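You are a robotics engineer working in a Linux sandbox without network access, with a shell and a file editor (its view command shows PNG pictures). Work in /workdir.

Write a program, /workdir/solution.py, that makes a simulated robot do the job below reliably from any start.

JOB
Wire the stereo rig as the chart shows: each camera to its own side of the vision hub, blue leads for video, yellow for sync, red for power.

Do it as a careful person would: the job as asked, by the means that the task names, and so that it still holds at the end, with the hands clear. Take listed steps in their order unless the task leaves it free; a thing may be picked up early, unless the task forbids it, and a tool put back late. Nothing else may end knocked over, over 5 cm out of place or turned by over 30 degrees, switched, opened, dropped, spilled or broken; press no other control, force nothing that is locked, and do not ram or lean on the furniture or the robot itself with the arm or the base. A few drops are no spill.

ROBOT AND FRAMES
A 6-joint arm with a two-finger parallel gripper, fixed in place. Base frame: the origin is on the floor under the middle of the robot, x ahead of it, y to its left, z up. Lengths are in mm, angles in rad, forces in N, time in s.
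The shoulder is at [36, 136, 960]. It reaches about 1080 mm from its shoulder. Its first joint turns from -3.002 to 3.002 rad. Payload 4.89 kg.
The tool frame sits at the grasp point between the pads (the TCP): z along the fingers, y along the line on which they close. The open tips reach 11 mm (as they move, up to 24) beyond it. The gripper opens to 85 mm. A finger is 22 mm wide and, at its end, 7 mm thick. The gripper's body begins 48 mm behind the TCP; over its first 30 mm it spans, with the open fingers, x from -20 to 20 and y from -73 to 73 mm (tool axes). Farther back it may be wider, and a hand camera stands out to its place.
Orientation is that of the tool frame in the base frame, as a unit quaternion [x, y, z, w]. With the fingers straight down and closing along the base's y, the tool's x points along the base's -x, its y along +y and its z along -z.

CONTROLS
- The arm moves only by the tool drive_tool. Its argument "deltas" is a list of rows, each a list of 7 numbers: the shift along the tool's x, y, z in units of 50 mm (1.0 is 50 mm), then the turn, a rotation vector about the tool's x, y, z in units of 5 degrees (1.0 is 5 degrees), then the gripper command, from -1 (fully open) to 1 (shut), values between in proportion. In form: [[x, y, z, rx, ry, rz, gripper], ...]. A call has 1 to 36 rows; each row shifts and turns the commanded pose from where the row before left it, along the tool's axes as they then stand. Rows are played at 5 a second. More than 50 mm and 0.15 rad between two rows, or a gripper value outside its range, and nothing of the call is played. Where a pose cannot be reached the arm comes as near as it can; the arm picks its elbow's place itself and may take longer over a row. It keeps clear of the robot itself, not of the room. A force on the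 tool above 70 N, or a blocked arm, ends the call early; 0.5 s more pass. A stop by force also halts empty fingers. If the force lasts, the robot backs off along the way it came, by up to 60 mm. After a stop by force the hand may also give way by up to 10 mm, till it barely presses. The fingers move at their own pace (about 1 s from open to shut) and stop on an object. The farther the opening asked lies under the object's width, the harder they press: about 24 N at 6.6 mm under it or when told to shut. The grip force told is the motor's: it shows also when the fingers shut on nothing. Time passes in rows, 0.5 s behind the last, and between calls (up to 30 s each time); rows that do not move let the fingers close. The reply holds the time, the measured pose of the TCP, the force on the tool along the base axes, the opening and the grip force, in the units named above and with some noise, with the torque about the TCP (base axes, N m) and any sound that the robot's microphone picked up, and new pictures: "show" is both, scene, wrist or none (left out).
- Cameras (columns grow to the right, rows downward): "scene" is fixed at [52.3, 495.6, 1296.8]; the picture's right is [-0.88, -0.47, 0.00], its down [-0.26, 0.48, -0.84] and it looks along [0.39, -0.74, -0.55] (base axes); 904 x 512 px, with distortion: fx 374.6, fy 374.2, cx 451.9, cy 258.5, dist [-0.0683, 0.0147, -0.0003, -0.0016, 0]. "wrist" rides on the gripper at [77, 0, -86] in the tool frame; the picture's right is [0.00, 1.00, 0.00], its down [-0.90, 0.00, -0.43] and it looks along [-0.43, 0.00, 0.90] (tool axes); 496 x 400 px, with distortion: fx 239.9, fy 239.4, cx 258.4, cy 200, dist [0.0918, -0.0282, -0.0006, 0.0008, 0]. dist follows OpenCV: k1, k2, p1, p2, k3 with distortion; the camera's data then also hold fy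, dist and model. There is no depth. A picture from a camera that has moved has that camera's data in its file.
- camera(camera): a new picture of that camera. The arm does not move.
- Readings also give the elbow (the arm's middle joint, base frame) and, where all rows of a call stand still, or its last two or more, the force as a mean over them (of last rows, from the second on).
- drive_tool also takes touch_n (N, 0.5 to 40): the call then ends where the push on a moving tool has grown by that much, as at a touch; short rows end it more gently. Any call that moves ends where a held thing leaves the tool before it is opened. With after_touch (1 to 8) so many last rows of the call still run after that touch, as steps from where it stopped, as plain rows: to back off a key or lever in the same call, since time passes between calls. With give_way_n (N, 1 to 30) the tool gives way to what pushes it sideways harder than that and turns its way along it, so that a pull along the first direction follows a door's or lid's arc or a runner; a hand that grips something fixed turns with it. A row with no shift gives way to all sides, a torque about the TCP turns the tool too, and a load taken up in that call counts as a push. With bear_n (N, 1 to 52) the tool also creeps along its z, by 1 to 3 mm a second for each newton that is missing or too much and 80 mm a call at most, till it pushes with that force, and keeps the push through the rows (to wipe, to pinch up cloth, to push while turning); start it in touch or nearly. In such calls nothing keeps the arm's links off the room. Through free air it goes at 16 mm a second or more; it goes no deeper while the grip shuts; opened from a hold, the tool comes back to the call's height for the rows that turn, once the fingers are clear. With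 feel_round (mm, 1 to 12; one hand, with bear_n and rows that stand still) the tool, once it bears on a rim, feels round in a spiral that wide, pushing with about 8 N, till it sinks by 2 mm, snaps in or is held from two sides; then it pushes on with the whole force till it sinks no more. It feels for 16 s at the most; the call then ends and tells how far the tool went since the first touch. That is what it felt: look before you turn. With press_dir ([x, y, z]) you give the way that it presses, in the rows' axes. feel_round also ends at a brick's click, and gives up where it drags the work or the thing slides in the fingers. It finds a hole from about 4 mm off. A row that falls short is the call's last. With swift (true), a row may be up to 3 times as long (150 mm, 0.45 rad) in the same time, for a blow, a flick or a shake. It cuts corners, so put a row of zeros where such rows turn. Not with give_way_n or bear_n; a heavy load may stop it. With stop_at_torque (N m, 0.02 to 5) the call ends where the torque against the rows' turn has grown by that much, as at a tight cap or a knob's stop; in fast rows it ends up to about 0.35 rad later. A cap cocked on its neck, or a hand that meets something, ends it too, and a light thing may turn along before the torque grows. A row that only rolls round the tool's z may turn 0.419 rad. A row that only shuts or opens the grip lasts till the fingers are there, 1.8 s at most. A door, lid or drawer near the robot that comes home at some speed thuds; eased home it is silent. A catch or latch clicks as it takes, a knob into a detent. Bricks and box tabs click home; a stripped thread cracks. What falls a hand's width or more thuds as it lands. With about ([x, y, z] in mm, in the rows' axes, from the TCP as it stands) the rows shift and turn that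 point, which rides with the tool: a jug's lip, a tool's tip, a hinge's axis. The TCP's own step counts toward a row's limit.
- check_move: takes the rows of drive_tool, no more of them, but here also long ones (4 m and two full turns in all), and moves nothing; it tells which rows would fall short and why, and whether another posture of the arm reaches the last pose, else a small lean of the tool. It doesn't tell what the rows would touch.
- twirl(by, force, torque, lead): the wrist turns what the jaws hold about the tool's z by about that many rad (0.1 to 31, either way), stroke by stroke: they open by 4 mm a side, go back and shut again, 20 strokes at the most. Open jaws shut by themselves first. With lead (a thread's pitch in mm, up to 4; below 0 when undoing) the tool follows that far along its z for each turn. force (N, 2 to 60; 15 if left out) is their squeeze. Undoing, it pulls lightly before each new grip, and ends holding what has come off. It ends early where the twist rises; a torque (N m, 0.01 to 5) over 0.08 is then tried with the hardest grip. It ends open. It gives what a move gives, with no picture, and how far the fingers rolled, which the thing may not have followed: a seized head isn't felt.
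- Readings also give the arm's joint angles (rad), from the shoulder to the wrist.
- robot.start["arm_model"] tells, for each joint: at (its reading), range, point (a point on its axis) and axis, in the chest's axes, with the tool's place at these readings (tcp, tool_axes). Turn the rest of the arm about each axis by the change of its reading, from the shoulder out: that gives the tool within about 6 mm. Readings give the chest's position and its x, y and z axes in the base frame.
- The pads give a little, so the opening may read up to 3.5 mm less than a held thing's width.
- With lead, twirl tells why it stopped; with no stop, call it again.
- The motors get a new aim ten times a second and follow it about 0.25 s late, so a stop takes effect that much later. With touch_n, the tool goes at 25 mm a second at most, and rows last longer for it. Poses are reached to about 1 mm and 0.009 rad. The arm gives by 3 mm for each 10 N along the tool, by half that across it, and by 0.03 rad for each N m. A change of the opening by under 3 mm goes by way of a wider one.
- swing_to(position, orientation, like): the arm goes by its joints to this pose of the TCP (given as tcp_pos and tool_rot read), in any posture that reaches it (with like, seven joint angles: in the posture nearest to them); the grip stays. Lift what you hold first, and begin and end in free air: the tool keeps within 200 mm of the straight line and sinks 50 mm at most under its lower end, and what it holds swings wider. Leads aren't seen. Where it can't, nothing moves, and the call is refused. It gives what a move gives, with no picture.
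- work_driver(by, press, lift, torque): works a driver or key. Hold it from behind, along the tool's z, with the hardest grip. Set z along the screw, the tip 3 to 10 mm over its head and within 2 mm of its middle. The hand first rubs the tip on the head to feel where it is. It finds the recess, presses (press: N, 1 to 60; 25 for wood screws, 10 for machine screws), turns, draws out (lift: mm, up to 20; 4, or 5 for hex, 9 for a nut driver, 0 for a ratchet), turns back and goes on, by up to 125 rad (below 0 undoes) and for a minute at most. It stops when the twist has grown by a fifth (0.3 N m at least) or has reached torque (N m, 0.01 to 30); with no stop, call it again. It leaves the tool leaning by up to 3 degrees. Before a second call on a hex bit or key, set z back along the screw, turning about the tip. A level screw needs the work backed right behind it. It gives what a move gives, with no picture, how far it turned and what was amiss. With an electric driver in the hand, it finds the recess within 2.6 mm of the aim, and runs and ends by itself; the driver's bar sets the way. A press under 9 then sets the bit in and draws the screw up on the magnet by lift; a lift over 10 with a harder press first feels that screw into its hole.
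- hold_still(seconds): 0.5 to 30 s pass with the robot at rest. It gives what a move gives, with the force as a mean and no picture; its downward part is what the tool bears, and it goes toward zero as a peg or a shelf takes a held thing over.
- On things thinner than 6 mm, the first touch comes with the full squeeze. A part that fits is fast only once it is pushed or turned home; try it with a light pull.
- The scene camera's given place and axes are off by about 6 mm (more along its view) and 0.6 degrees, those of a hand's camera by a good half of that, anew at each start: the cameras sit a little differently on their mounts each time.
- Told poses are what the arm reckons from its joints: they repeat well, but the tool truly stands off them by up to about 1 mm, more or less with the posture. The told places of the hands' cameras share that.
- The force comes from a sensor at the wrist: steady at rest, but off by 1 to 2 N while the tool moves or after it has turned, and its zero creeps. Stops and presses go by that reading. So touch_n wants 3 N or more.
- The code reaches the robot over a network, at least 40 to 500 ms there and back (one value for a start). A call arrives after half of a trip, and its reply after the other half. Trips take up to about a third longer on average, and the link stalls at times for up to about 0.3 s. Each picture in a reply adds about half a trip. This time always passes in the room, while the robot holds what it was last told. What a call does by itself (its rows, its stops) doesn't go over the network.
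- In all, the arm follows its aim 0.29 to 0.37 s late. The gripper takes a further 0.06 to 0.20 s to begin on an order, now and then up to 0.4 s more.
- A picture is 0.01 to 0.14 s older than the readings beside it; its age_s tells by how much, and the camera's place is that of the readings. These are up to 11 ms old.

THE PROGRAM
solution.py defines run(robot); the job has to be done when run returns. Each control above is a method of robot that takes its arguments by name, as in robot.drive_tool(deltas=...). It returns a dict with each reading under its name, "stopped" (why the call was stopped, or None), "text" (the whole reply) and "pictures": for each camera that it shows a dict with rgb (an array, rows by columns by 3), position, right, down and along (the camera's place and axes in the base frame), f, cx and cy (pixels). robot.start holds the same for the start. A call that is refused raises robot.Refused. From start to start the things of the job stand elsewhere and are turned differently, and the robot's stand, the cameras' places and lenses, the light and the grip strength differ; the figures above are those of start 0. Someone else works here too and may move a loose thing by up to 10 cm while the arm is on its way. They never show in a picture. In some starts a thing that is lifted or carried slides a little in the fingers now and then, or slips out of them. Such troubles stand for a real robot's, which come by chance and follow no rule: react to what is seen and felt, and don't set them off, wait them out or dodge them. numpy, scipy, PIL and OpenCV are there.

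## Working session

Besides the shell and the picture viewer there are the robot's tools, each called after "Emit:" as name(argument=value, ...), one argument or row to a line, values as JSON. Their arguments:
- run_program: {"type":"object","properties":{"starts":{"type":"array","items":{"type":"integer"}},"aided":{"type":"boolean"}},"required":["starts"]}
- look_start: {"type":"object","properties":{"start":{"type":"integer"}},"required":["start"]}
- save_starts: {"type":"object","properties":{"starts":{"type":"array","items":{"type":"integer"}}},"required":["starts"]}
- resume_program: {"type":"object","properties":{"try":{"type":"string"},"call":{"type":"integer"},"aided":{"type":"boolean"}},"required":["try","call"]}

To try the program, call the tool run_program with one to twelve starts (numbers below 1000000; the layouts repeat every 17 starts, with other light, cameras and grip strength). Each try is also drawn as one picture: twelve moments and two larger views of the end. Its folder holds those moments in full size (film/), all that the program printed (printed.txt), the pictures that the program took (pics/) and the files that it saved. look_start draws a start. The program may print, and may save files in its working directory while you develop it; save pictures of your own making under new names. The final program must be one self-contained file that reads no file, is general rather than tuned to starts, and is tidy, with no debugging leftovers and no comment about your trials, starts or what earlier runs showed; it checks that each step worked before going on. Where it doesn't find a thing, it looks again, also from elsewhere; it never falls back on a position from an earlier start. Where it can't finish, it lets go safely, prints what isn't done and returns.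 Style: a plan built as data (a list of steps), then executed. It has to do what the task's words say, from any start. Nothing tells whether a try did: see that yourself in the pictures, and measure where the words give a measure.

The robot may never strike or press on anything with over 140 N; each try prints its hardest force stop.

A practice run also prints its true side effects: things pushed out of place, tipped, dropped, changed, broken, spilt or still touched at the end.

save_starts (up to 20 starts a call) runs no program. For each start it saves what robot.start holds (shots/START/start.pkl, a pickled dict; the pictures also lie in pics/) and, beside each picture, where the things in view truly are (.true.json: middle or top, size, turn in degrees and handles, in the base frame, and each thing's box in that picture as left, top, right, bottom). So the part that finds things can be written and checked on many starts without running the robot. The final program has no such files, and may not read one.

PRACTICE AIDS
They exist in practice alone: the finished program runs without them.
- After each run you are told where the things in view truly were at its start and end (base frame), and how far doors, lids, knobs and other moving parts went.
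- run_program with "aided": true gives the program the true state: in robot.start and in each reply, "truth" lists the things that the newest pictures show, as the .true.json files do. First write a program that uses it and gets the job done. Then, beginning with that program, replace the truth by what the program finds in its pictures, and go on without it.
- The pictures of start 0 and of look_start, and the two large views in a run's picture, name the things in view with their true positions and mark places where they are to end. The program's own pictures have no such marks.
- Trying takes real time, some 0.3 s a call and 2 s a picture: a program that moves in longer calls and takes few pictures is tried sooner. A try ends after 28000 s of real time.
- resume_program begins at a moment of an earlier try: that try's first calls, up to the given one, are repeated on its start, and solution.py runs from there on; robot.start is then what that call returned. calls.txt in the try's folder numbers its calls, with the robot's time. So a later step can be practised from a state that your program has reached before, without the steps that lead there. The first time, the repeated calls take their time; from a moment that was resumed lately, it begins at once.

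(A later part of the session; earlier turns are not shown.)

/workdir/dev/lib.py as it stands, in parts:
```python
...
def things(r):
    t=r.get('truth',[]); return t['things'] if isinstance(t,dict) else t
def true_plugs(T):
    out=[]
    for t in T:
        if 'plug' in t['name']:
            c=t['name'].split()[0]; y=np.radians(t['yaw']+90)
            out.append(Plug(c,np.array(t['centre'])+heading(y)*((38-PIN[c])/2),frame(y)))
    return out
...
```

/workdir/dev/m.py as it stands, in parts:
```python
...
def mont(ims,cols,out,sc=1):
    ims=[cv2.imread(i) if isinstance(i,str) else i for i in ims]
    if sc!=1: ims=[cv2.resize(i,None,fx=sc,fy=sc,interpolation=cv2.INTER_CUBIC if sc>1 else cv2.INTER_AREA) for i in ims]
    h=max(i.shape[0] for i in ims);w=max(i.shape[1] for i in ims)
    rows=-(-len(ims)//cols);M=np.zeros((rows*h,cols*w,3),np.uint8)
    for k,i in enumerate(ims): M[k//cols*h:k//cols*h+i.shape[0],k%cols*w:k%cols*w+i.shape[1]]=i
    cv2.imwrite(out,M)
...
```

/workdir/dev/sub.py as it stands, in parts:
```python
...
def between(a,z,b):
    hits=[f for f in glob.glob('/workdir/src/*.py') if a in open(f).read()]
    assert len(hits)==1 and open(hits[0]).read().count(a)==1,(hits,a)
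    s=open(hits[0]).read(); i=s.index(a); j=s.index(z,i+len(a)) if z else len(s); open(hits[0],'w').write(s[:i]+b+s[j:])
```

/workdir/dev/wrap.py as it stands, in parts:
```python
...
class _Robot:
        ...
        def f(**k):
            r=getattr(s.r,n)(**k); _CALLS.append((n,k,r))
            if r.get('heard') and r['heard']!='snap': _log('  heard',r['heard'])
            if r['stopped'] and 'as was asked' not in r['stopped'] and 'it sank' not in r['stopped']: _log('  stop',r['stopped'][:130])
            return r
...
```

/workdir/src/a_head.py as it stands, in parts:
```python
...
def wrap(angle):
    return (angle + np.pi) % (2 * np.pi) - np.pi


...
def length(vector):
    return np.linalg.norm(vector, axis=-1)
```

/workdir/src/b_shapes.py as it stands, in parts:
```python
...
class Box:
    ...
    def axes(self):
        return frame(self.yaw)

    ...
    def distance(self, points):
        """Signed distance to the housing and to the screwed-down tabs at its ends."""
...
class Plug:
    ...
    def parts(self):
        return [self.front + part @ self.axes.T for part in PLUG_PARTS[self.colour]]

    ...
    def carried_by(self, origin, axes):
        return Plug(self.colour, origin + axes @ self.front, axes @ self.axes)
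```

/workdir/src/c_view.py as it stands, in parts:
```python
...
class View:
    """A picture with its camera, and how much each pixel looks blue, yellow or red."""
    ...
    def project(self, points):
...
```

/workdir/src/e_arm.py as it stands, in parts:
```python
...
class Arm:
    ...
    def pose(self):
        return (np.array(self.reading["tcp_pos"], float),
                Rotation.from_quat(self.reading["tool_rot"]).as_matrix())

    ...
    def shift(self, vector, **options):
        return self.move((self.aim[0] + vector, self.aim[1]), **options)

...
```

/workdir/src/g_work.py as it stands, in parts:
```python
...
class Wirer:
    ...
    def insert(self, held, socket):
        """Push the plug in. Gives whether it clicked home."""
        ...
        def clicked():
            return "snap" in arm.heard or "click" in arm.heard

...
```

```bash
cd /workdir && cat src/g_work.py; cat dev/wrap.py dev/build.sh dev/sub.py dev/lib.py dev/m.py
```

```text
# ---------------------------------------------------------------- the work

class Wirer:
    """The steps of the job. Each checks its own result and raises Trouble if that is wrong."""
    # (box, yaw, tilt, angle below the picture's middle, distance): varied, so the camera's mounting shows too
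    SOCKET_LOOKS = ((1, 0, 15, 22, 175), (1, -40, 25, 8, 220), (0, -40, 15, 15, 230), (0, 0, 0, 24, 190),
                    (0, 0, 55, 0, 175), (0, 40, 15, 15, 230), (2, 40, 25, 8, 220), (2, 0, 15, 22, 175))
    # the camera's place in the rig's frame, and the tool's tilt
    STATIONS = (((-225, 225, 340), 7), ((-225, -225, 340), 7))
    MORE_STATIONS = (((-235, 400, 330), 12), ((-235, 0, 280), 10), ((-235, -400, 330), 12))

    def __init__(self, robot):
        self.robot = robot
        self.arm = Arm(robot)
        self.rig = None
        self.edge = None                # the bench's near edge, in the rig's frame
        self.views = []                 # of the bench since anything on it was last moved
        self.planner = None
        self.shunned = []               # spots where a pinch failed

    @property
    def safe_height(self):
        return (self.rig.level if self.rig else BENCH_HEIGHT) + 122

    def look_from(self, pose, **options):
        return self.arm.look(*self.arm.route(*pose, self.safe_height), **options)

    # ---- finding things

    def find_rig(self):
        height = BENCH_HEIGHT + SOCKET_HEIGHT
        guess, score = match_hub(View(self.robot.start["pictures"]["scene"]), height)
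        ahead = bearing(self.arm.pose[0])
        guesses = [guess] * (score > 0.4) + [Box("hub", 800 * heading(ahead + angle) + height * UP, ahead + angle)
                                             for angle in (0.0, -0.6, -1.2, 0.6, 1.2)]
        for _ in range(12):
            if not guesses:
                break
            guess = guesses.pop(0)
            pose = self.arm.aimed_at(guess.origin, tool_axes(guess.yaw, np.radians(30)), 330)
            view = self.look_from(pose, rest=2)
            hub, score = match_hub(view, height)
            if score < 0.55:
                continue
            cameras = [match_box(view, name, height, hub.at(offset), 100,
                                 lambda _: hub.yaw + np.radians(np.arange(-30, 31, 2)))
                       for name, offset in CAMERA_OFFSET.items()]
            if all(score > 0.6 for _, score in cameras):
                self.rig, self.views = Rig([hub] + [box for box, _ in cameras]), [view]
                return
            guesses.insert(0, Box("hub", hub.origin - 25 * heading(hub.yaw), hub.yaw))
        raise Trouble("the hub and the two cameras were not found")

    def measure_sockets(self):
        arm, rig, sightings = self.arm, self.rig, []

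        def take_in(view):
            seen = [(socket, square_pixel(view, socket)) for socket in rig.sockets]
            seen = [entry for entry in seen if entry[1] is not None]
            if seen:
                sightings.append((view, [socket for socket, _ in seen], np.array([pixel for _, pixel in seen])))
            if not sightings:
                return np.inf
            arm.mount, misfit = adjust_rig(rig.boxes, sightings)
            return misfit

        error = take_in(self.views.pop())
        for farther in (0, 30):
            for index, yaw, tilt, below, distance in self.SOCKET_LOOKS[::-1 if farther else 1]:
                box = rig.boxes[index]
                axes = tool_axes(box.yaw + np.radians(yaw), np.radians(tilt))
                pose = arm.aimed_at(box.origin, axes, distance + farther, np.radians(below))
                if arm.reaches(*pose):
                    error = take_in(arm.look(pose, rest=2))
            looks = [sum(any(socket.box is box for socket in seen) for _, seen, _ in sightings) for box in rig.boxes]
            if error < 0.4 and min(looks) >= 2 and len(sightings) >= 7:
                return
        raise Trouble("the sockets could not be measured")

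    def photograph(self, stations):
        """Add pictures of the bench, beginning with the nearer end."""
        self.arm.gap = self.arm.OPEN
        on_left = self.rig.local(self.arm.aim[0])[1] > 0
        for place, tilt in stations[::1 if on_left else -1]:
            for nearer in range(0, 200, 20):
                axes = tool_axes(self.rig.hub.yaw, np.radians(tilt + nearer / 10))
                position = self.rig.place(np.array(place) - [nearer, 0, 0]) - axes @ self.arm.eye[0]
                if self.arm.reaches(position, axes):
                    self.views.append(self.rig.mask(self.look_from((position, axes))))
                    break

    def take_stock(self):
        """Work out from the pictures so far what lies where, and which lead serves which side."""
        if self.edge is None:
            self.edge = bench_edge(self.rig, self.views)
        survey = Survey(self.rig, self.views)
        for colour in COLOURS:
            sides = [side for side in SIDES if not any(socket.filled for socket in self.rig.pair(side, colour))]
            leads = sorted((lead for lead in survey.leads if lead.colour == colour),
                           key=lambda lead: -self.rig.local(lead.course)[:, 1].mean())
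            loose = []
            for lead in leads:
                lead.side = next((plug.socket.side for plug in lead.ends if plug.socket), None)
                loose += [lead] * (lead.side is None)
            if len(loose) == 1 and self.rig.local(loose[0].course)[:, 1].mean() < 0:
                sides = sides[-1:]
            for lead, side in zip(loose, sides):
                lead.side = side
        self.planner = Planner(self.arm, survey, self.edge)

    def leads(self, wanted):
        """The leads for these (side, colour) links as they lie now; looks from more places if one is missing."""
        def found():
            return {(lead.side, lead.colour): lead for lead in self.planner.survey.leads}

        if not self.views:
            self.photograph(self.STATIONS)
            self.take_stock()
        if not set(wanted) <= set(found()) and len(self.views) < 5:
            self.photograph(self.MORE_STATIONS)
            self.take_stock()
        return found()

    def next_link(self, links):
        """Which of these (side, colour) links to make now."""
        leads = self.leads(links)
        return min(links, key=lambda link: self.planner.urgency(leads[link]) if link in leads else np.inf)

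    def close_look(self, grasp):
        """A picture along the way the fingers will go, which is added to the survey."""
        position, axes = grasp.backed_off(95)
        spots = [position - ahead * axes[:, 0] for ahead in (77, 55, 30, 0)]
        position = next((spot for spot in spots if self.arm.reaches(spot, axes, 4.0)), spots[-1])
        self.arm.gap = grasp.gap
        view = self.rig.mask(self.look_from((position, axes), rest=2))
        self.views.append(view)
        self.take_stock()
        return view

    # ---- handling

    def come_down(self, grasp, beyond=0.0):
        arm = self.arm
        arm.move(grasp.backed_off(-beyond), speed=18.0, touch_n=5.0)
        if (grasp.position - arm.pose[0]) @ grasp.axes[:, 2] > 2.2:
            raise Trouble("a finger came down on something")

    def pick(self, plug, socket, grasp):
        """Grip the plug. Gives its pose in the tool frame."""
        arm = self.arm
        above = self.close_look(grasp)
        plug = min((other for other in self.planner.survey.plugs if other.colour == plug.colour),
                   key=lambda other: length(other.middle - plug.middle), default=plug)
        if fit_plug(plug, [above], [3, 3, 0, 0, 0, 0.1])[1] > 0.2:
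            self.views = []
            raise Trouble("the plug is no longer where it was seen")
        grasp = self.planner.plug_grasp(plug, socket)
        if grasp is None:
            raise Trouble("seen from close by, the plug is not clear")
        self.views = []
        arm.gap = grasp.gap
        behind = self.rig.mask(arm.look(grasp.backed_off(95), grasp.backed_off(22), rest=2))
        fitted, off = fit_plug(plug, [above, behind], [3, 3, 2, 0, 0.05, 0.1])
        if off > 0.15 or length((fitted.middle - plug.middle)[:2]) > 6:
            raise Trouble("the plug is no longer where it was seen")
        if fitted.middle[2] < self.rig.level + RADIUS + 1.2:
            fitted = Plug(plug.colour, np.r_[fitted.front[:2], self.rig.level + RADIUS], frame(fitted.yaw))
        held = plug.seen_from(grasp.position, grasp.axes)
        axes = frame(fitted.yaw, np.arcsin(fitted.axes[2, 0])) @ held.axes.T
        self.come_down(Grasp(fitted.front - axes @ held.front, axes, grasp.gap))
        if abs(arm.grip(0.0) - WIDTH[plug.colour]) > 1.6:
            raise Trouble("the fingers did not close on the plug alone")
        held.front = fitted.seen_from(*arm.pose).front * [1, 0, 1]
        return held

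    def still_holding(self, held):
        return abs(self.arm.reading["finger_gap"] - WIDTH[held.colour]) < 3.0

    def look_at_held(self, held, *poses):
        """Travel, then see whether the plug has slid. Gives its pose in the tool frame."""
        view = self.arm.look(*poses, speed=150.0, rest=1)
        if not self.still_holding(held):
            raise Trouble("the plug slipped out")
        return held

    def carry(self, held, socket):
        position, axes = offering(held, socket, 36.0)
        return self.look_at_held(held, *self.arm.route(position, axes, position[2] + 26))

    def insert(self, held, socket):
        """Push the plug in. Gives whether it clicked home."""
        arm, pin, inward = self.arm, PIN[held.colour], socket.box.axes[:, 0]

        def distance():
            return (socket.mouth - held.carried_by(*arm.pose).front) @ inward

        def clicked():
            return "snap" in arm.heard or "click" in arm.heard

        arm.travel(offering(held, socket, pin + 4.0), speed=50.0)
        arm.heard = ""
        arm.move(offering(held, socket, pin - 4.0), speed=9.0, touch_n=6.0)
        if distance() > pin - 2.2:
            arm.drive([np.zeros(6)] * 3, bear_n=12.0, feel_round=4.0, about=held.front.tolist(),
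                      press_dir=held.axes[:, 0].tolist())
        if distance() > pin - 2.2:
            return clicked()
        for beyond, force in ((2.5, 18.0), (4.5, 24.0)):
            if clicked():
                break
            lag = (arm.aim[0] - arm.pose[0]) @ inward
            arm.shift(inward * max(distance() + beyond - lag, 1.5), speed=10.0, touch_n=force)
        return clicked()

    def let_go(self):
        """Open a little and draw the fingers out, up to a safe height."""
        arm = self.arm
        if arm.gap == 0:
            arm.grip(max(arm.reading["finger_gap"] + 7.5, 16.0))
        arm.aim = arm.pose
        position, axes = arm.aim
        if position[2] < self.safe_height - 1:
            out = position - 25 * axes[:, 2]
            arm.travel((out, axes), (np.r_[out[:2], max(out[2], self.safe_height)], axes), speed=150.0)

    def put_down(self, held, lead, plug):
        place = self.planner.resting_place(lead, plug)
        axes = place.axes @ held.axes.T
        position = place.front - axes @ held.front
        self.arm.travel(*self.arm.route(position + 10 * UP, axes, position[2] + 60), speed=150.0)
        self.arm.move((position, axes), speed=15.0, touch_n=4.0)

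    def plug_in(self, lead, plug, socket, grasp):
        held = self.carry(self.pick(plug, socket, grasp), socket)
        for _ in range(3):
            if self.insert(held, socket):
                socket.filled = True
                return
            self.arm.shift(-18 * socket.box.axes[:, 0], speed=20.0, touch_n=30.0)
            held = self.look_at_held(held, offering(held, socket, 36.0))
        self.put_down(held, lead, plug)
        raise Trouble(f"the plug did not click into {socket}")

    def free(self, lead):
        """Pinch the cable and draw it aside, so that a plug comes clear."""
        arm = self.arm
        move = self.planner.freeing(lead, self.shunned)
        if move is None:
            raise Trouble("there is no room to take hold of the lead")
        point, grasp, shift = move
        self.shunned.append(point)
        self.close_look(grasp)
        cable = self.planner.survey.clutter(point, 14)[lead.colour]
        cable = cable[length(cable - point) < 12]
        if len(cable) < 8:
            self.views = []
            raise Trouble("the cable is no longer where it was seen")
        self.views = []
        across = grasp.axes[:, 1]
        grasp.position = grasp.position + across * np.median((cable - point) @ across)
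        arm.travel(grasp.backed_off(95), grasp.backed_off(20))
        self.come_down(grasp, beyond=0.3)
        if not 1.0 < arm.grip(0.0) < 6.5:
            raise Trouble("the fingers did not close on the cable alone")
        position, axes = arm.aim
        arm.move((position + 18 * UP, axes), (position + shift + 18 * UP, axes), (position + shift + 5 * UP, axes),
                 touch_n=8.0)

    def connect(self, side, colour):
        """Plug one lead into the hub and into its camera."""
        sockets = self.rig.pair(side, colour)
        setback = "it took too many moves"
        for _ in range(7):
            lead = self.leads([(side, colour)]).get((side, colour))
            if lead is None:
                self.views = []
                raise Trouble("its lead was not found")
            openings = self.planner.openings(lead)
            try:
                if openings:
                    self.plug_in(lead, *openings[0][1:])
                else:
                    self.free(lead)
            except Trouble as trouble:
                setback = str(trouble)
                print(f"{side} {colour} lead: {setback}")
            self.let_go()
            if all(socket.filled for socket in sockets):
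                return
        raise Trouble(setback)

    def inspect(self):
        """Look at every box to see that its plugs are all in."""
        self.arm.gap = self.arm.OPEN
        for box in sorted(self.rig.boxes, key=lambda box: length(box.origin - self.arm.aim[0])):
            self.look_from(self.arm.aimed_at(box.origin, tool_axes(box.yaw, np.radians(5)), 210, 0.05), rest=2)

    def stand_clear(self):
        self.let_go()
        if self.rig:
            self.arm.travel(*self.arm.route(self.rig.place([-250, 0, 250]), tool_axes(self.rig.hub.yaw),
                                            self.safe_height))


# ---------------------------------------------------------------- the plan

@dataclass
class Step:
    name: str
    action: str
    link: tuple = ()                # (side, colour), for the steps that connect a lead
    failures: list = field(default_factory=list)


def build_plan():
    return [Step("find the rig", "find_rig"),
            Step("measure the sockets", "measure_sockets"),
            *(Step(f"connect the {side} camera's {colour} lead", "connect", (side, colour))
              for side in SIDES for colour in COLOURS),
            Step("check the plugs", "inspect"),
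            Step("stand clear", "stand_clear")]


def execute(plan, wirer):
    """Work the plan off; what is left in it afterwards is not done."""
    while plan:
        step = plan[0]
        if step.link:               # the leads may go in any order
            fewest = min(len(other.failures) for other in plan if other.link)
            choice = {other.link: other for other in plan if other.link and len(other.failures) == fewest}
            step = choice[wirer.next_link(list(choice))]
        try:
            getattr(wirer, step.action)(*step.link)
            plan.remove(step)
        except Trouble as trouble:
            step.failures.append(str(trouble))
            if not step.link or len(step.failures) > 2:
                raise


def run(robot):
    plan, wirer = build_plan(), Wirer(robot)
    try:
        execute(plan, wirer)
        print("All six leads are plugged in.")
    except (Trouble, robot.Refused) as trouble:
        print(f"Stopped: {trouble}. Not done: " + "; ".join(step.name for step in plan))
        wirer.stand_clear()


# ---- development logging
import pickle, time, traceback
_L=[]; _EV=[]; _CALLS=[]; _W=[]
def _log(*a):
    _L.append(f"[{len(_CALLS)} {_W[0].arm.reading['t'] if _W else 0:.0f}s] "+' '.join(str(x) for x in a))
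def _pl(w,p): return f"{p.colour[0]}{w.rig.local(p.middle).round().astype(int).tolist()}@{np.degrees(wrap(p.yaw-w.rig.hub.yaw)):.0f}"
def _wrap(cls,name,before=None,after=None):
    f=getattr(cls,name)
    def g(s,*a,**k):
        if before: before(s,*a,**k)
        try: r=f(s,*a,**k)
        except Trouble as t:
            if not getattr(t,'seen',0): t.seen=1; _log('  TROUBLE',name,t,'gap',s.arm.reading['finger_gap'])
            raise
        if after: after(s,r,*a,**k)
        return r
    setattr(cls,name,g)
_fit=fit_plug
def fit_plug(plug,views,spread,*a,**k):
    r=_fit(plug,views,spread,*a,**k)
    if len(views)==2 and _W: _log('  fit2',((r[0].middle-plug.middle)@plug.axes).round(1),'pitch %.1f yaw %.1f off %.2f'%(np.degrees(r[0].axes[2,0]),np.degrees(wrap(r[0].yaw-plug.yaw)),r[1]))
    return r
_look=Arm.look
def _lk(s,*a,**k):
    v=_look(s,*a,**k); v.call=len(_CALLS)-1; return v
Arm.look=_lk
def _stock(w,r):
    sv=w.planner.survey
    _EV.append(('survey',len(_CALLS),[v.call for v in w.views],[s.filled for s in w.rig.sockets]))
    n=12-sum(s.filled for s in w.rig.sockets)
    if len(sv.plugs)!=n or len(sv.leads)<(n+1)//2: _log('  survey views',len(w.views),'plugs',len(sv.plugs),'of',n,'leads',[(l.side,l.colour) for l in sv.leads])
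_wrap(Wirer,'take_stock',after=_stock)
_wrap(Wirer,'measure_sockets',after=lambda w,r:(_log('rig',w.rig.hub.origin.round(1),w.arm.mount.round(3)),_EV.append(('rig',w.arm.mount,[(b.name,b.origin,b.yaw) for b in w.rig.boxes]))))
_wrap(Wirer,'plug_in',before=lambda w,l,p,s,g:_log('PLUG',_pl(w,p),'->',s,'tilt %.0f gap %.0f'%(np.degrees(np.arccos(-g.axes[2,2])),g.gap),'mate',_pl(w,l.mate(p))))
_wrap(Wirer,'free',before=lambda w,l:_log('FREE',l.side,[_pl(w,p) for p in l.ends]))
_wrap(Planner,'freeing',after=lambda s,r,*a:r and _log('  pinch',s.rig.local(r[0]).round(),(r[2]@s.rig.hub.axes).round()))
_wrap(Wirer,'put_down',before=lambda w,*a:_log('  PUT DOWN'))
_wrap(Wirer,'pick',after=lambda w,r,*a:_EV.append(('pick',len(_CALLS)-1,r.colour,r.front,r.axes)))
def _held(w,r,h,*a,**k):
    _EV.append(('held',len(_CALLS)-1,h.colour,h.front,h.axes))
    _log('  held change',((r.front-h.front)@h.axes).round(1),'%.1f'%np.degrees(r.axes[:,0]@h.axes[:,2]),'F',w.arm.force,'gap',w.arm.reading['finger_gap'])
_wrap(Wirer,'look_at_held',after=_held)
_I=[0]
def _ins(w,r,h,s,*a):
    o=''
    for k,kw,rd in _CALLS[_I[0]+1:]:
        p=h.carried_by(np.array(rd['tcp_pos']),Rotation.from_quat(rd['tool_rot']).as_matrix())
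        o+=f" {'FEEL' if 'feel_round' in kw else ''}{((p.front-s.mouth)@s.box.axes).round(1).tolist()}{'!' if rd['stopped'] else ''}F{np.array(rd['contact_force'])@s.box.axes[:,0]:.0f}{rd.get('heard','')}"
    _log('  insert',r,o)
_wrap(Wirer,'insert',before=lambda w,*a:_I.__setitem__(0,len(_CALLS)),after=_ins)
for _n in ('connect','let_go','inspect','leads'): _wrap(Wirer,_n)
_init=Wirer.__init__
def _in(s,r): _init(s,r); _W.append(s)
Wirer.__init__=_in
class _Robot:
    def __init__(s,r): s.r=r; s.start=r.start; s.Refused=r.Refused
    def __getattr__(s,n):
        def f(**k):
            r=getattr(s.r,n)(**k); _CALLS.append((n,k,r))
            if r.get('heard') and r['heard']!='snap': _log('  heard',r['heard'])
            if r['stopped'] and 'as was asked' not in r['stopped'] and 'it sank' not in r['stopped']: _log('  stop',r['stopped'][:130])
            return r
        return f
_run=run
def run(robot):
    t=time.process_time()
    try: _run(_Robot(robot))
    except Exception: _log(traceback.format_exc()); print(traceback.format_exc()[-600:])
    _log('cpu',round(time.process_time()-t),'filled',sum(s.filled for s in _W[0].rig.sockets))
    open('log.txt','w').write('\n'.join(_L)+'\n'); pickle.dump((robot.start,_CALLS,_EV),open('log.pkl','wb'))
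#!/bin/bash
cd /workdir; cat src/*.py > solution.py; [ "$1" = final ] || cat dev/wrap.py >> solution.py; python3 -c "import solution"
import glob
def sub(a,b):
    hits=[f for f in glob.glob('/workdir/src/*.py') if a in open(f).read()]
    assert len(hits)==1 and open(hits[0]).read().count(a)==1,(hits,a)
    s=open(hits[0]).read(); open(hits[0],'w').write(s.replace(a,b))
def between(a,z,b):
    hits=[f for f in glob.glob('/workdir/src/*.py') if a in open(f).read()]
    assert len(hits)==1 and open(hits[0]).read().count(a)==1,(hits,a)
    s=open(hits[0]).read(); i=s.index(a); j=s.index(z,i+len(a)) if z else len(s); open(hits[0],'w').write(s[:i]+b+s[j:])
import pickle,json,glob,time,sys
for f in sorted(glob.glob('/workdir/src/*.py')): exec(compile(open(f).read(),f,'exec'))
sys.path.insert(0,'/workdir/dev')
from m import mont
def things(r):
    t=r.get('truth',[]); return t['things'] if isinstance(t,dict) else t
def true_plugs(T):
    out=[]
    for t in T:
        if 'plug' in t['name']:
            c=t['name'].split()[0]; y=np.radians(t['yaw']+90)
            out.append(Plug(c,np.array(t['centre'])+heading(y)*((38-PIN[c])/2),frame(y)))
    return out
def draw(sv,views,sc=2):
    im=np.zeros(sv.zone.shape+(3,),np.float32); best=np.full(sv.zone.shape,np.inf)
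    cells=cv2.resize(sv.cells,None,fx=sc,fy=sc);im=np.zeros(cells.shape,np.float32); best=np.full(cells.shape[:2],np.inf)
    for v in views:
        rd=v.sampler(cells); s=cells-v.position; sl=length(s[...,:2])/-s[...,2]-s[...,2]/400+10*(rd(v.hidden,1.)>.5)+100*(rd(v.hidden*0,1.)>0); b=sl<best; best[b]=sl[b]; im[b]=rd(v.rgb)[b]
    im=np.ascontiguousarray(np.clip(im[::-1,::-1,::-1],0,255).astype(np.uint8)); H,W=im.shape[:2]
    def px(p):
        l=sv.rig.local(p); return (int(W-1-(l[1]+660+1)/2*sc),int(H-1-(l[0]+430+1)/2*sc))
    for p in sv.plugs: cv2.arrowedLine(im,px(p.behind(30)),px(p.behind(-15)),(0,0,0),1)
    for l in sv.leads:
        for q in l.course[::4]: cv2.circle(im,px(q),1,(255,255,255) if l.colour!='yellow' else (0,0,0),-1)
    return im,px
import sys,cv2,numpy as np
def mont(ims,cols,out,sc=1):
    ims=[cv2.imread(i) if isinstance(i,str) else i for i in ims]
    if sc!=1: ims=[cv2.resize(i,None,fx=sc,fy=sc,interpolation=cv2.INTER_CUBIC if sc>1 else cv2.INTER_AREA) for i in ims]
    h=max(i.shape[0] for i in ims);w=max(i.shape[1] for i in ims)
    rows=-(-len(ims)//cols);M=np.zeros((rows*h,cols*w,3),np.uint8)
    for k,i in enumerate(ims): M[k//cols*h:k//cols*h+i.shape[0],k%cols*w:k%cols*w+i.shape[1]]=i
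    cv2.imwrite(out,M)
if __name__=='__main__': mont(sys.argv[3:],int(sys.argv[1]),'/workdir/dev/o.png',float(sys.argv[2]))
```

Emit:
run_program(
  starts=[0],
  aided=true,
)

```text
start 0: the program ran to its end; ended at 472 s after 191 calls; force stops 0; side effects: none; picture: runs/007_start0/film.png
truly, at the start (base frame, mm): yellow sync lead middle [563.0, 327.0, 743.0]; yellow sync plug middle [559.0, 156.0, 747.0], turned 179.0 degrees; yellow sync plug middle [567.0, 497.0, 747.0], turned -1.0 degrees; red power lead middle [634.0, 286.0, 743.0]; red power plug middle [629.0, 118.0, 747.0], turned 179.0 degrees; red power plug middle [637.0, 455.0, 747.0], turned -1.0 degrees; blue video lead middle [698.0, 366.0, 743.0]; blue video plug middle [749.0, 204.0, 747.0], turned -163.0 degrees; blue video plug middle [647.0, 528.0, 747.0], turned 17.0 degrees; blue video lead middle [638.0, -196.0, 743.0]; blue video plug middle [608.0, -28.0, 747.0], turned 10.0 degrees; blue video plug middle [668.0, -363.0, 747.0], turned -170.0 degrees; yellow sync lead middle [755.0, -163.0, 743.0]; yellow sync plug middle [752.0, 8.0, 747.0], turned 1.0 degrees; yellow sync plug middle [758.0, -333.0, 747.0], turned -179.0 degrees; red power lead middle [735.0, -45.0, 743.0]
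truly, at the end (base frame, mm): yellow sync lead middle [681.0, 247.0, 770.0]; yellow sync plug middle [768.0, 155.0, 780.0], turned -90.0 degrees; yellow sync plug middle [767.0, 335.0, 780.0], turned -90.0 degrees; red power lead middle [702.0, 244.0, 771.0]; red power plug middle [766.0, 120.0, 780.0], turned -90.0 degrees; red power plug middle [766.0, 370.0, 780.0], turned -90.0 degrees; blue video lead middle [674.0, 243.0, 761.0]; blue video plug middle [767.0, 190.0, 780.0], turned -90.0 degrees; blue video plug middle [766.0, 300.0, 780.0], turned -90.0 degrees; blue video lead middle [673.0, -36.0, 768.0]; blue video plug middle [766.0, 10.0, 780.0], turned -90.0 degrees; blue video plug middle [767.0, -100.0, 781.0], turned -90.0 degrees; yellow sync lead middle [684.0, -33.0, 768.0]; yellow sync plug middle [765.0, 45.0, 780.0], turned -90.0 degrees; yellow sync plug middle [768.0, -135.0, 780.0], turned -91.0 degrees; red power lead middle [702.0, -46.0, 768.0]
All six leads are plugged in.
```

```bash
cd /workdir && cat runs/007_start0/log.txt
```

```text
[9 24s] rig [779.   99.9 780.5] [ 0.506 -0.259  0.445 -0.003  0.005  0.   ]
[11 30s] PLUG y[-23, -431, 8]@-89 -> the right camera's yellow socket tilt 12 gap 27 mate y[-28, -95, 8]@91
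[13 39s]   fit2 [0.1 0.1 0.7] pitch -1.9 yaw -0.0 off 0.00
[16 46s]   held change [0. 0. 0.] 0.0 F [-0.7 -1.  -1.2] gap 14.9
[20 53s]   insert True  [-10.0, 0.0, -0.5]F0 [0.2, 0.1, -0.4]F-8 [1.7, 0.0, -0.4]F-9snap
[24 62s] FREE right ['y[-24, -48, 8]@34', 'y[-15, -235, 41]@-0']
[24 62s]   pinch [-100. -103.    3.] [-88. -88.   0.]
[33 87s] PLUG y[-116, -130, 8]@33 -> the hub's right yellow socket tilt 12 gap 27 mate y[-15, -235, 41]@-0
[35 94s]   fit2 [-0.3  0.   2.6] pitch -9.2 yaw -0.1 off 0.00
[38 100s]   held change [0. 0. 0.] 0.0 F [0.4 0.2 0. ] gap 14.3
[41 106s]   insert True  [-10.1, 0.1, -0.9]F-2 [-0.4, 0.2, -0.6]F-10snap
[45 115s] PLUG b[-31, 105, 8]@-71 -> the hub's left blue socket tilt 12 gap 23 mate b[-130, 427, 8]@105
[47 122s]   fit2 [ 0.8 -0.1 -0.4] pitch -1.4 yaw -0.1 off 0.03
[50 129s]   held change [0. 0. 0.] -0.0 F [-1.2 -1.4 -1.1] gap 16.1
[54 136s]   insert True  [-9.7, -0.5, -0.4]F-1 [-1.6, 0.0, -0.8]F-10 [2.0, 0.0, -1.0]F-8snap
[58 145s] FREE left ['b[-128, 381, 8]@84', 'b[-15, 90, 41]@0']
[58 145s]   pinch [-117.  300.    3.] [  48. -115.    0.]
[67 174s] PLUG b[-50, 257, 8]@44 -> the left camera's blue socket tilt 12 gap 28 mate b[-15, 90, 41]@0
[69 181s]   fit2 [ 1.9  0.1 -1.1] pitch 1.3 yaw 0.2 off 0.05
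[72 188s]   held change [0. 0. 0.] 0.0 F [0.2 1.4 0.4] gap 16.1
[75 194s]   insert True  [-9.0, -0.1, -0.6]F-1 [0.3, 0.4, -0.8]F-8snap
[79 202s] FREE right ['r[-48, -314, 8]@-90', 'r[-42, 22, 8]@82']
[79 202s]   pinch [-58. -80.   3.] [-125.    0.    0.]
[88 227s] PLUG r[-54, -302, 8]@-67 -> the right camera's red socket tilt 12 gap 27 mate r[-105, 21, 8]@75
[90 234s]   fit2 [ 0.6 -0.   0.7] pitch -3.8 yaw -0.1 off 0.01
[93 242s]   held change [0. 0. 0.] 0.0 F [-0.2 -0.8 -0.9] gap 15.2
[96 247s]   insert True  [-6.9, 0.5, -1.0]F-1 [0.3, 0.4, -0.7]F-8snap
[100 256s] PLUG r[-111, 1, 8]@77 -> the hub's right red socket tilt 12 gap 27 mate r[-16, -270, 41]@-0
[102 263s]   fit2 [ 0.4 -0.1  1.4] pitch -5.2 yaw -0.0 off 0.02
[105 270s]   held change [0. 0. 0.] -0.0 F [1.  1.7 1.2] gap 14.9
[108 275s]   insert True  [-6.6, 0.4, -0.8]F-3 [-0.6, 0.2, -0.7]F-9snap
[112 285s] PLUG r[-150, 18, 8]@-91 -> the hub's left red socket tilt 12 gap 27 mate r[-144, 354, 8]@87
[114 292s]   fit2 [ 0.5 -0.1  0.6] pitch -3.4 yaw 0.1 off 0.01
[117 300s]   held change [0. 0. 0.] 0.0 F [-1.2 -0.8 -0.9] gap 14.9
[121 306s]   insert True  [-6.4, 0.3, -0.0]F-1 [0.4, 0.4, -0.5]F-8 [2.4, 0.5, -0.3]F-8snap
[125 316s] PLUG r[-156, 280, 8]@84 -> the left camera's red socket tilt 12 gap 27 mate r[-15, 20, 41]@0
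[127 323s]   fit2 [ 0.6 -0.1  0.9] pitch -4.3 yaw -0.2 off 0.02
[130 331s]   held change [0. 0. 0.] 0.0 F [0.7 1.  1. ] gap 14.9
[134 337s]   insert True  [-6.7, 0.1, -0.4]F-1 [-0.1, 0.0, -0.3]F-9 [2.0, 0.0, -0.5]F-9snap
[138 346s] PLUG b[-171, -130, 8]@98 -> the hub's right blue socket tilt 12 gap 28 mate b[-113, -462, 8]@-78
[140 353s]   fit2 [ 1.9 -0.1 -1.9] pitch 8.5 yaw 0.2 off 0.04
[143 361s]   held change [0. 0. 0.] 0.0 F [1.2 0.8 1.2] gap 16.1
[146 366s]   insert True  [-9.0, -0.4, -0.4]F-0 [0.1, -0.0, -0.5]F-8snap
[150 376s] PLUG b[-142, -354, 8]@-84 -> the right camera's blue socket tilt 12 gap 28 mate b[-15, -90, 41]@0
[152 383s]   fit2 [ 1.2  0.  -1.5] pitch 5.7 yaw -0.1 off 0.04
[155 391s]   held change [0. 0. 0.] -0.0 F [-0.7 -1.5 -1.4] gap 16.1
[159 398s]   insert True  [-9.5, 0.1, 0.2]F0 [-0.1, 0.1, -0.3]F-9 [2.3, 0.3, -0.3]F-8snap
[163 407s] PLUG y[-220, 59, 8]@-91 -> the hub's left yellow socket tilt 12 gap 27 mate y[-211, 395, 8]@89
[165 413s]   fit2 [-0.1  0.1  1.2] pitch -2.1 yaw 0.2 off 0.01
[168 421s]   held change [0. 0. 0.] 0.0 F [-1.3 -0.3 -1.6] gap 14.9
[172 428s]   insert True  [-10.4, -0.0, -0.3]F-1 [-0.5, 0.3, -0.8]F-8 [2.0, 0.3, -0.7]F-9snap
[176 437s] PLUG y[-206, 299, 8]@107 -> the left camera's yellow socket tilt 12 gap 27 mate y[-15, 55, 41]@0
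[178 444s]   fit2 [ 0.  -0.   1.3] pitch -4.3 yaw -0.1 off 0.01
[181 452s]   held change [0. 0. 0.] -0.0 F [2.  0.8 0.9] gap 14.3
[185 459s]   insert True  [-10.6, -0.1, -0.4]F-2 [-2.0, 0.3, -0.9]F-16 [0.5, 0.2, -0.9]F-15snap
[191 472s] cpu 17 filled 12
```

View /workdir/runs/007_start0/film.png

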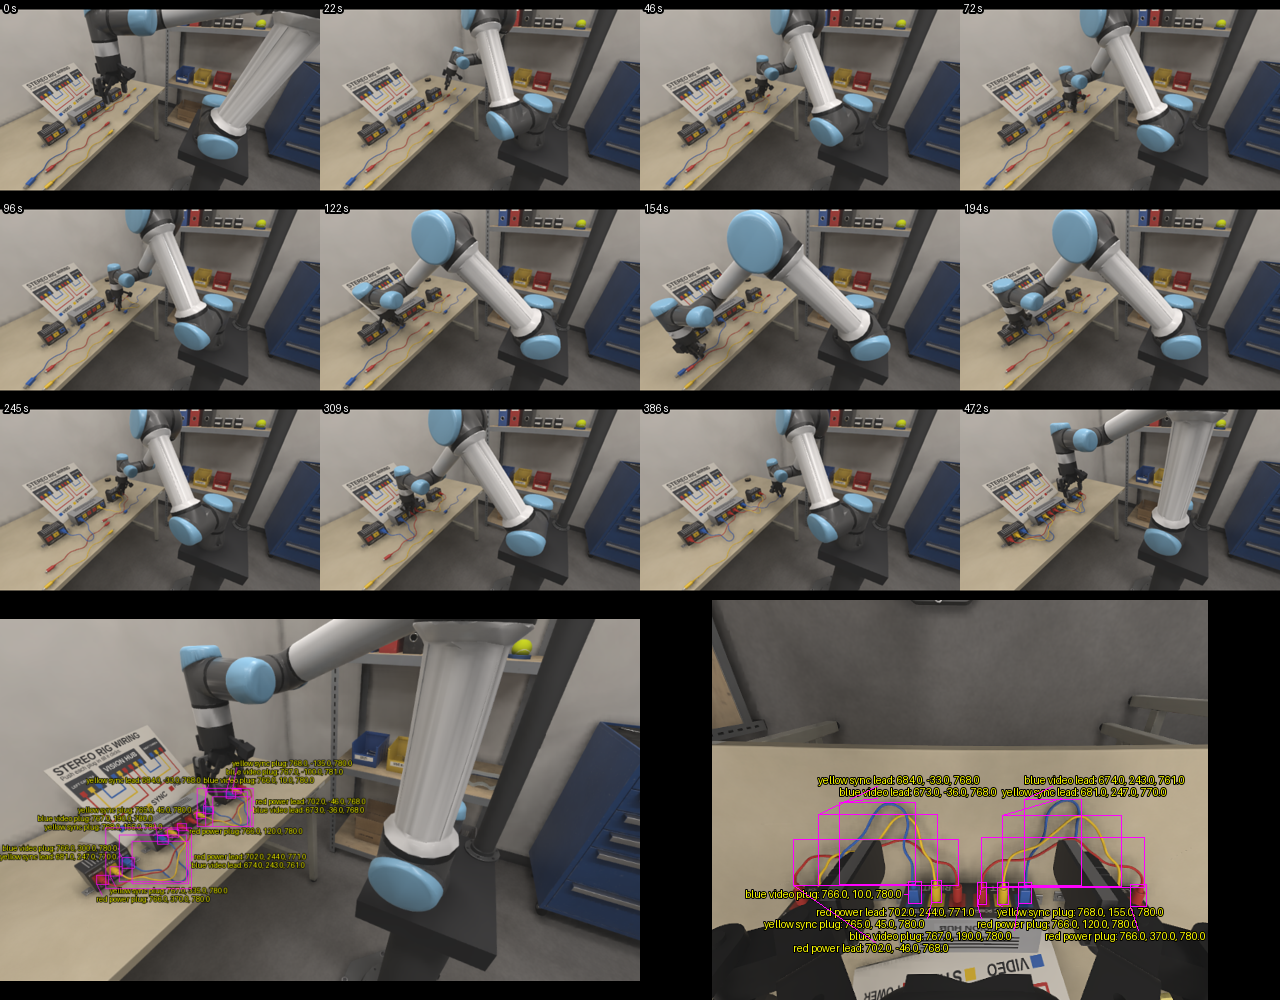

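```bash
cd /workdir && cat > dev/t5.py <<'E'
exec(open('/workdir/dev/lib.py').read())
st,C,EV=pickle.load(open(sys.argv[1]+'/log.pkl','rb'))
r=[c[2] for c in C if things(c[2])][-1]
print([t for t in things(r) if 'plug' in t['name']][0])
print([k for k in r if k!='pictures'])
for t in things(r):
    if 'plug' in t['name']: print(t['name'],t['centre'],t['yaw'],t.get('size'))
for e in EV:
    if e[0]=='pick':
        i=e[1]; j=max(k for k in range(i) if C[k][2].get('pictures'))
        rd=C[i][2]; p=Plug(e[2],e[3],e[4]).carried_by(np.array(rd['tcp_pos']),Rotation.from_quat(rd['tool_rot']).as_matrix())
        T=[t for t in things(C[j][2]) if 'plug' in t['name']]
        q=min(zip(true_plugs(T),T),key=lambda q:length(q[0].middle-p.middle))
        print(i,e[2],((p.middle-q[0].middle)@q[0].axes).round(1),'pitch %.1f'%np.degrees(p.axes[2,0]),q[1]['centre'],q[1].get('size'),q[1].get('top'))
E
python3 dev/t5.py runs/007_start0; ls runs/007_start0 runs/007_start0/pics | head -30
```

```text
{'name': 'yellow sync plug', 'centre': [768.0, 155.0, 780.0], 'size': [15.0, 15.0, 52.0], 'yaw': -90.0, 'tilt': 90, 'foot_top_z': [772.0, 788.0]}
['stopped', 'text', 't', 'tcp_pos', 'tool_rot', 'contact_force', 'ft_torque', 'finger_gap', 'finger_force', 'joint angles', 'elbow', "joints allow a turn about the tool's z of", 'chest position', 'chest axes', 'truth']
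yellow sync plug [768.0, 155.0, 780.0] -90.0 [15.0, 15.0, 52.0]
yellow sync plug [767.0, 335.0, 780.0] -90.0 [15.0, 15.0, 52.0]
red power plug [766.0, 120.0, 780.0] -90.0 [15.0, 15.0, 48.0]
red power plug [766.0, 370.0, 780.0] -90.0 [15.0, 15.0, 48.0]
blue video plug [767.0, 190.0, 780.0] -90.0 [16.0, 15.0, 51.0]
blue video plug [766.0, 300.0, 780.0] -90.0 [16.0, 15.0, 51.0]
blue video plug [766.0, 10.0, 780.0] -90.0 [16.0, 15.0, 51.0]
blue video plug [767.0, -100.0, 781.0] -90.0 [16.0, 15.0, 51.0]
yellow sync plug [765.0, 45.0, 780.0] -90.0 [15.0, 15.0, 52.0]
yellow sync plug [768.0, -135.0, 780.0] -91.0 [15.0, 15.0, 52.0]
14 yellow [ 1.3 -0.7  0.2] pitch 0.1 [758.0, -333.0, 747.0] [15.0, 15.0, 52.0] None
36 yellow [0.1 0.5 0.8] pitch -9.1 [666.0, -30.0, 749.0] [15.0, 15.0, 52.0] None
48 blue [ 1.6 -0.8  0.3] pitch -0.1 [749.0, 204.0, 747.0] [16.0, 15.0, 51.0] None
70 blue [1.1 0.5 0.2] pitch 0.1 [730.0, 358.0, 747.0] [16.0, 15.0, 51.0] None
91 red [-37.1 -67.4 -32.7] pitch -0.2 [768.0, -135.0, 780.0] [15.0, 15.0, 52.0] None
103 red [18.  39.9  0.6] pitch -5.0 [629.0, 118.0, 748.0] [15.0, 15.0, 48.0] None
115 red [ 1.4  0.2 -0.8] pitch 0.2 [629.0, 118.0, 748.0] [15.0, 15.0, 48.0] None
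128 red [ 0.6  1.5 -0.8] pitch 0.2 [623.0, 380.0, 748.0] [15.0, 15.0, 48.0] None
141 blue [0.5 0.8 0.3] pitch -0.0 [608.0, -28.0, 747.0] [16.0, 15.0, 51.0] None
153 blue [ 1.1 -0.4  0.2] pitch 0.2 [639.0, -256.0, 747.0] [16.0, 15.0, 51.0] None
166 yellow [ 0.6 -0.2  0.3] pitch -0.2 [559.0, 156.0, 747.0] [15.0, 15.0, 52.0] None
179 yellow [0.3 1.4 0.6] pitch -4.4 [572.0, 401.0, 748.0] [15.0, 15.0, 52.0] None
runs/007_start0:
calls.txt
film
film.png
log.pkl
log.txt
pics
printed.txt
solution.py

runs/007_start0/pics:
000_scene.json
000_scene.png
000_wrist.json
000_wrist.png
001_wrist.json
001_wrist.png
002_wrist.json
002_wrist.png
004_wrist.json
004_wrist.png
005_wrist.json
005_wrist.png
007_wrist.json
007_wrist.png
008_wrist.json
008_wrist.png
010_wrist.json
010_wrist.png
011_wrist.json
```

```bash
cd /workdir && cat > dev/t6.py <<'E'
exec(open('/workdir/dev/lib.py').read())
ims=[]
for d in sys.argv[1:]:
    st,C,EV=pickle.load(open(d+'/log.pkl','rb'))
    mount=[e for e in EV if e[0]=='rig'][0][1]
    for e in EV:
        if e[0]=='held':
            rd=C[e[1]][2]; pose=np.array(rd['tcp_pos']),Rotation.from_quat(rd['tool_rot']).as_matrix()
            v=View(rd['pictures']['wrist'],mount); p=Plug(e[2],e[3],e[4]).carried_by(*pose)
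            c=v.project(p.middle).astype(int); x0,y0=c[0]-40,c[1]-70; S=3
            im=cv2.resize(v.rgb[y0:y0+130,x0:x0+80,::-1].astype(np.uint8),None,fx=S,fy=S,interpolation=cv2.INTER_CUBIC)
            for part in p.parts():
                h=cv2.convexHull(((v.project(part)-[x0,y0]+.5)*S-.5).round().astype(np.int32)); cv2.polylines(im,[h],True,(0,255,0),1)
            cv2.putText(im,str(e[1]),(2,14),0,.5,(255,255,255))
            ims.append(im)
mont(ims,6,'/workdir/dev/o.png')
E
python3 dev/t6.py runs/007_start0
```

```text
(no output)
```

View /workdir/dev/o.png

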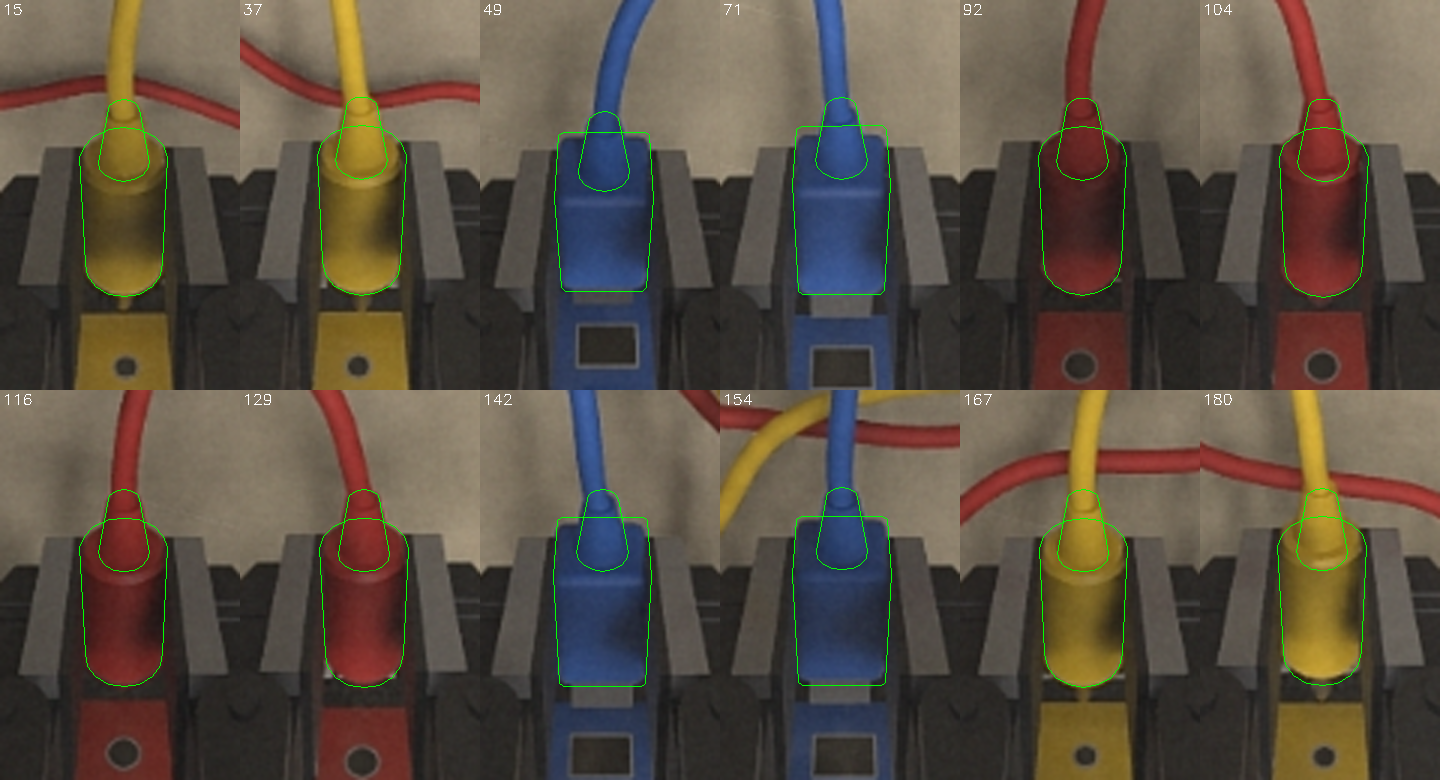

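```bash
cd /workdir && cat > /tmp/e.py <<'E'
import sys; sys.path.insert(0,'/workdir/dev')
from sub import *
between("        for beyond, force in ((2.5, 18.0)","    def let_go",'''        free_air = arm.force @ inward
        for beyond in (3.5, 5.0, 6.5, 8.0):
            lag = (arm.aim[0] - arm.pose[0]) @ inward
            arm.shift(inward * max(distance() + beyond - lag, 1.0), speed=12.0, touch_n=22.0)
            if free_air - arm.force @ inward > (12.0 if clicked() else 22.0):
                break
        return clicked()

''')
E
python3 /tmp/e.py
python3 - <<'E'
s=open('/workdir/dev/wrap.py').read()
s=s.replace("        def f(**k):\n","        def f(**k):\n            if n=='drive_tool' and k['deltas']==[[0,0,0,0,0,0,1]]: k['show']='wrist'\n")
open('/workdir/dev/wrap.py','w').write(s)
E
dev/build.sh
```

```text
(no output)
```

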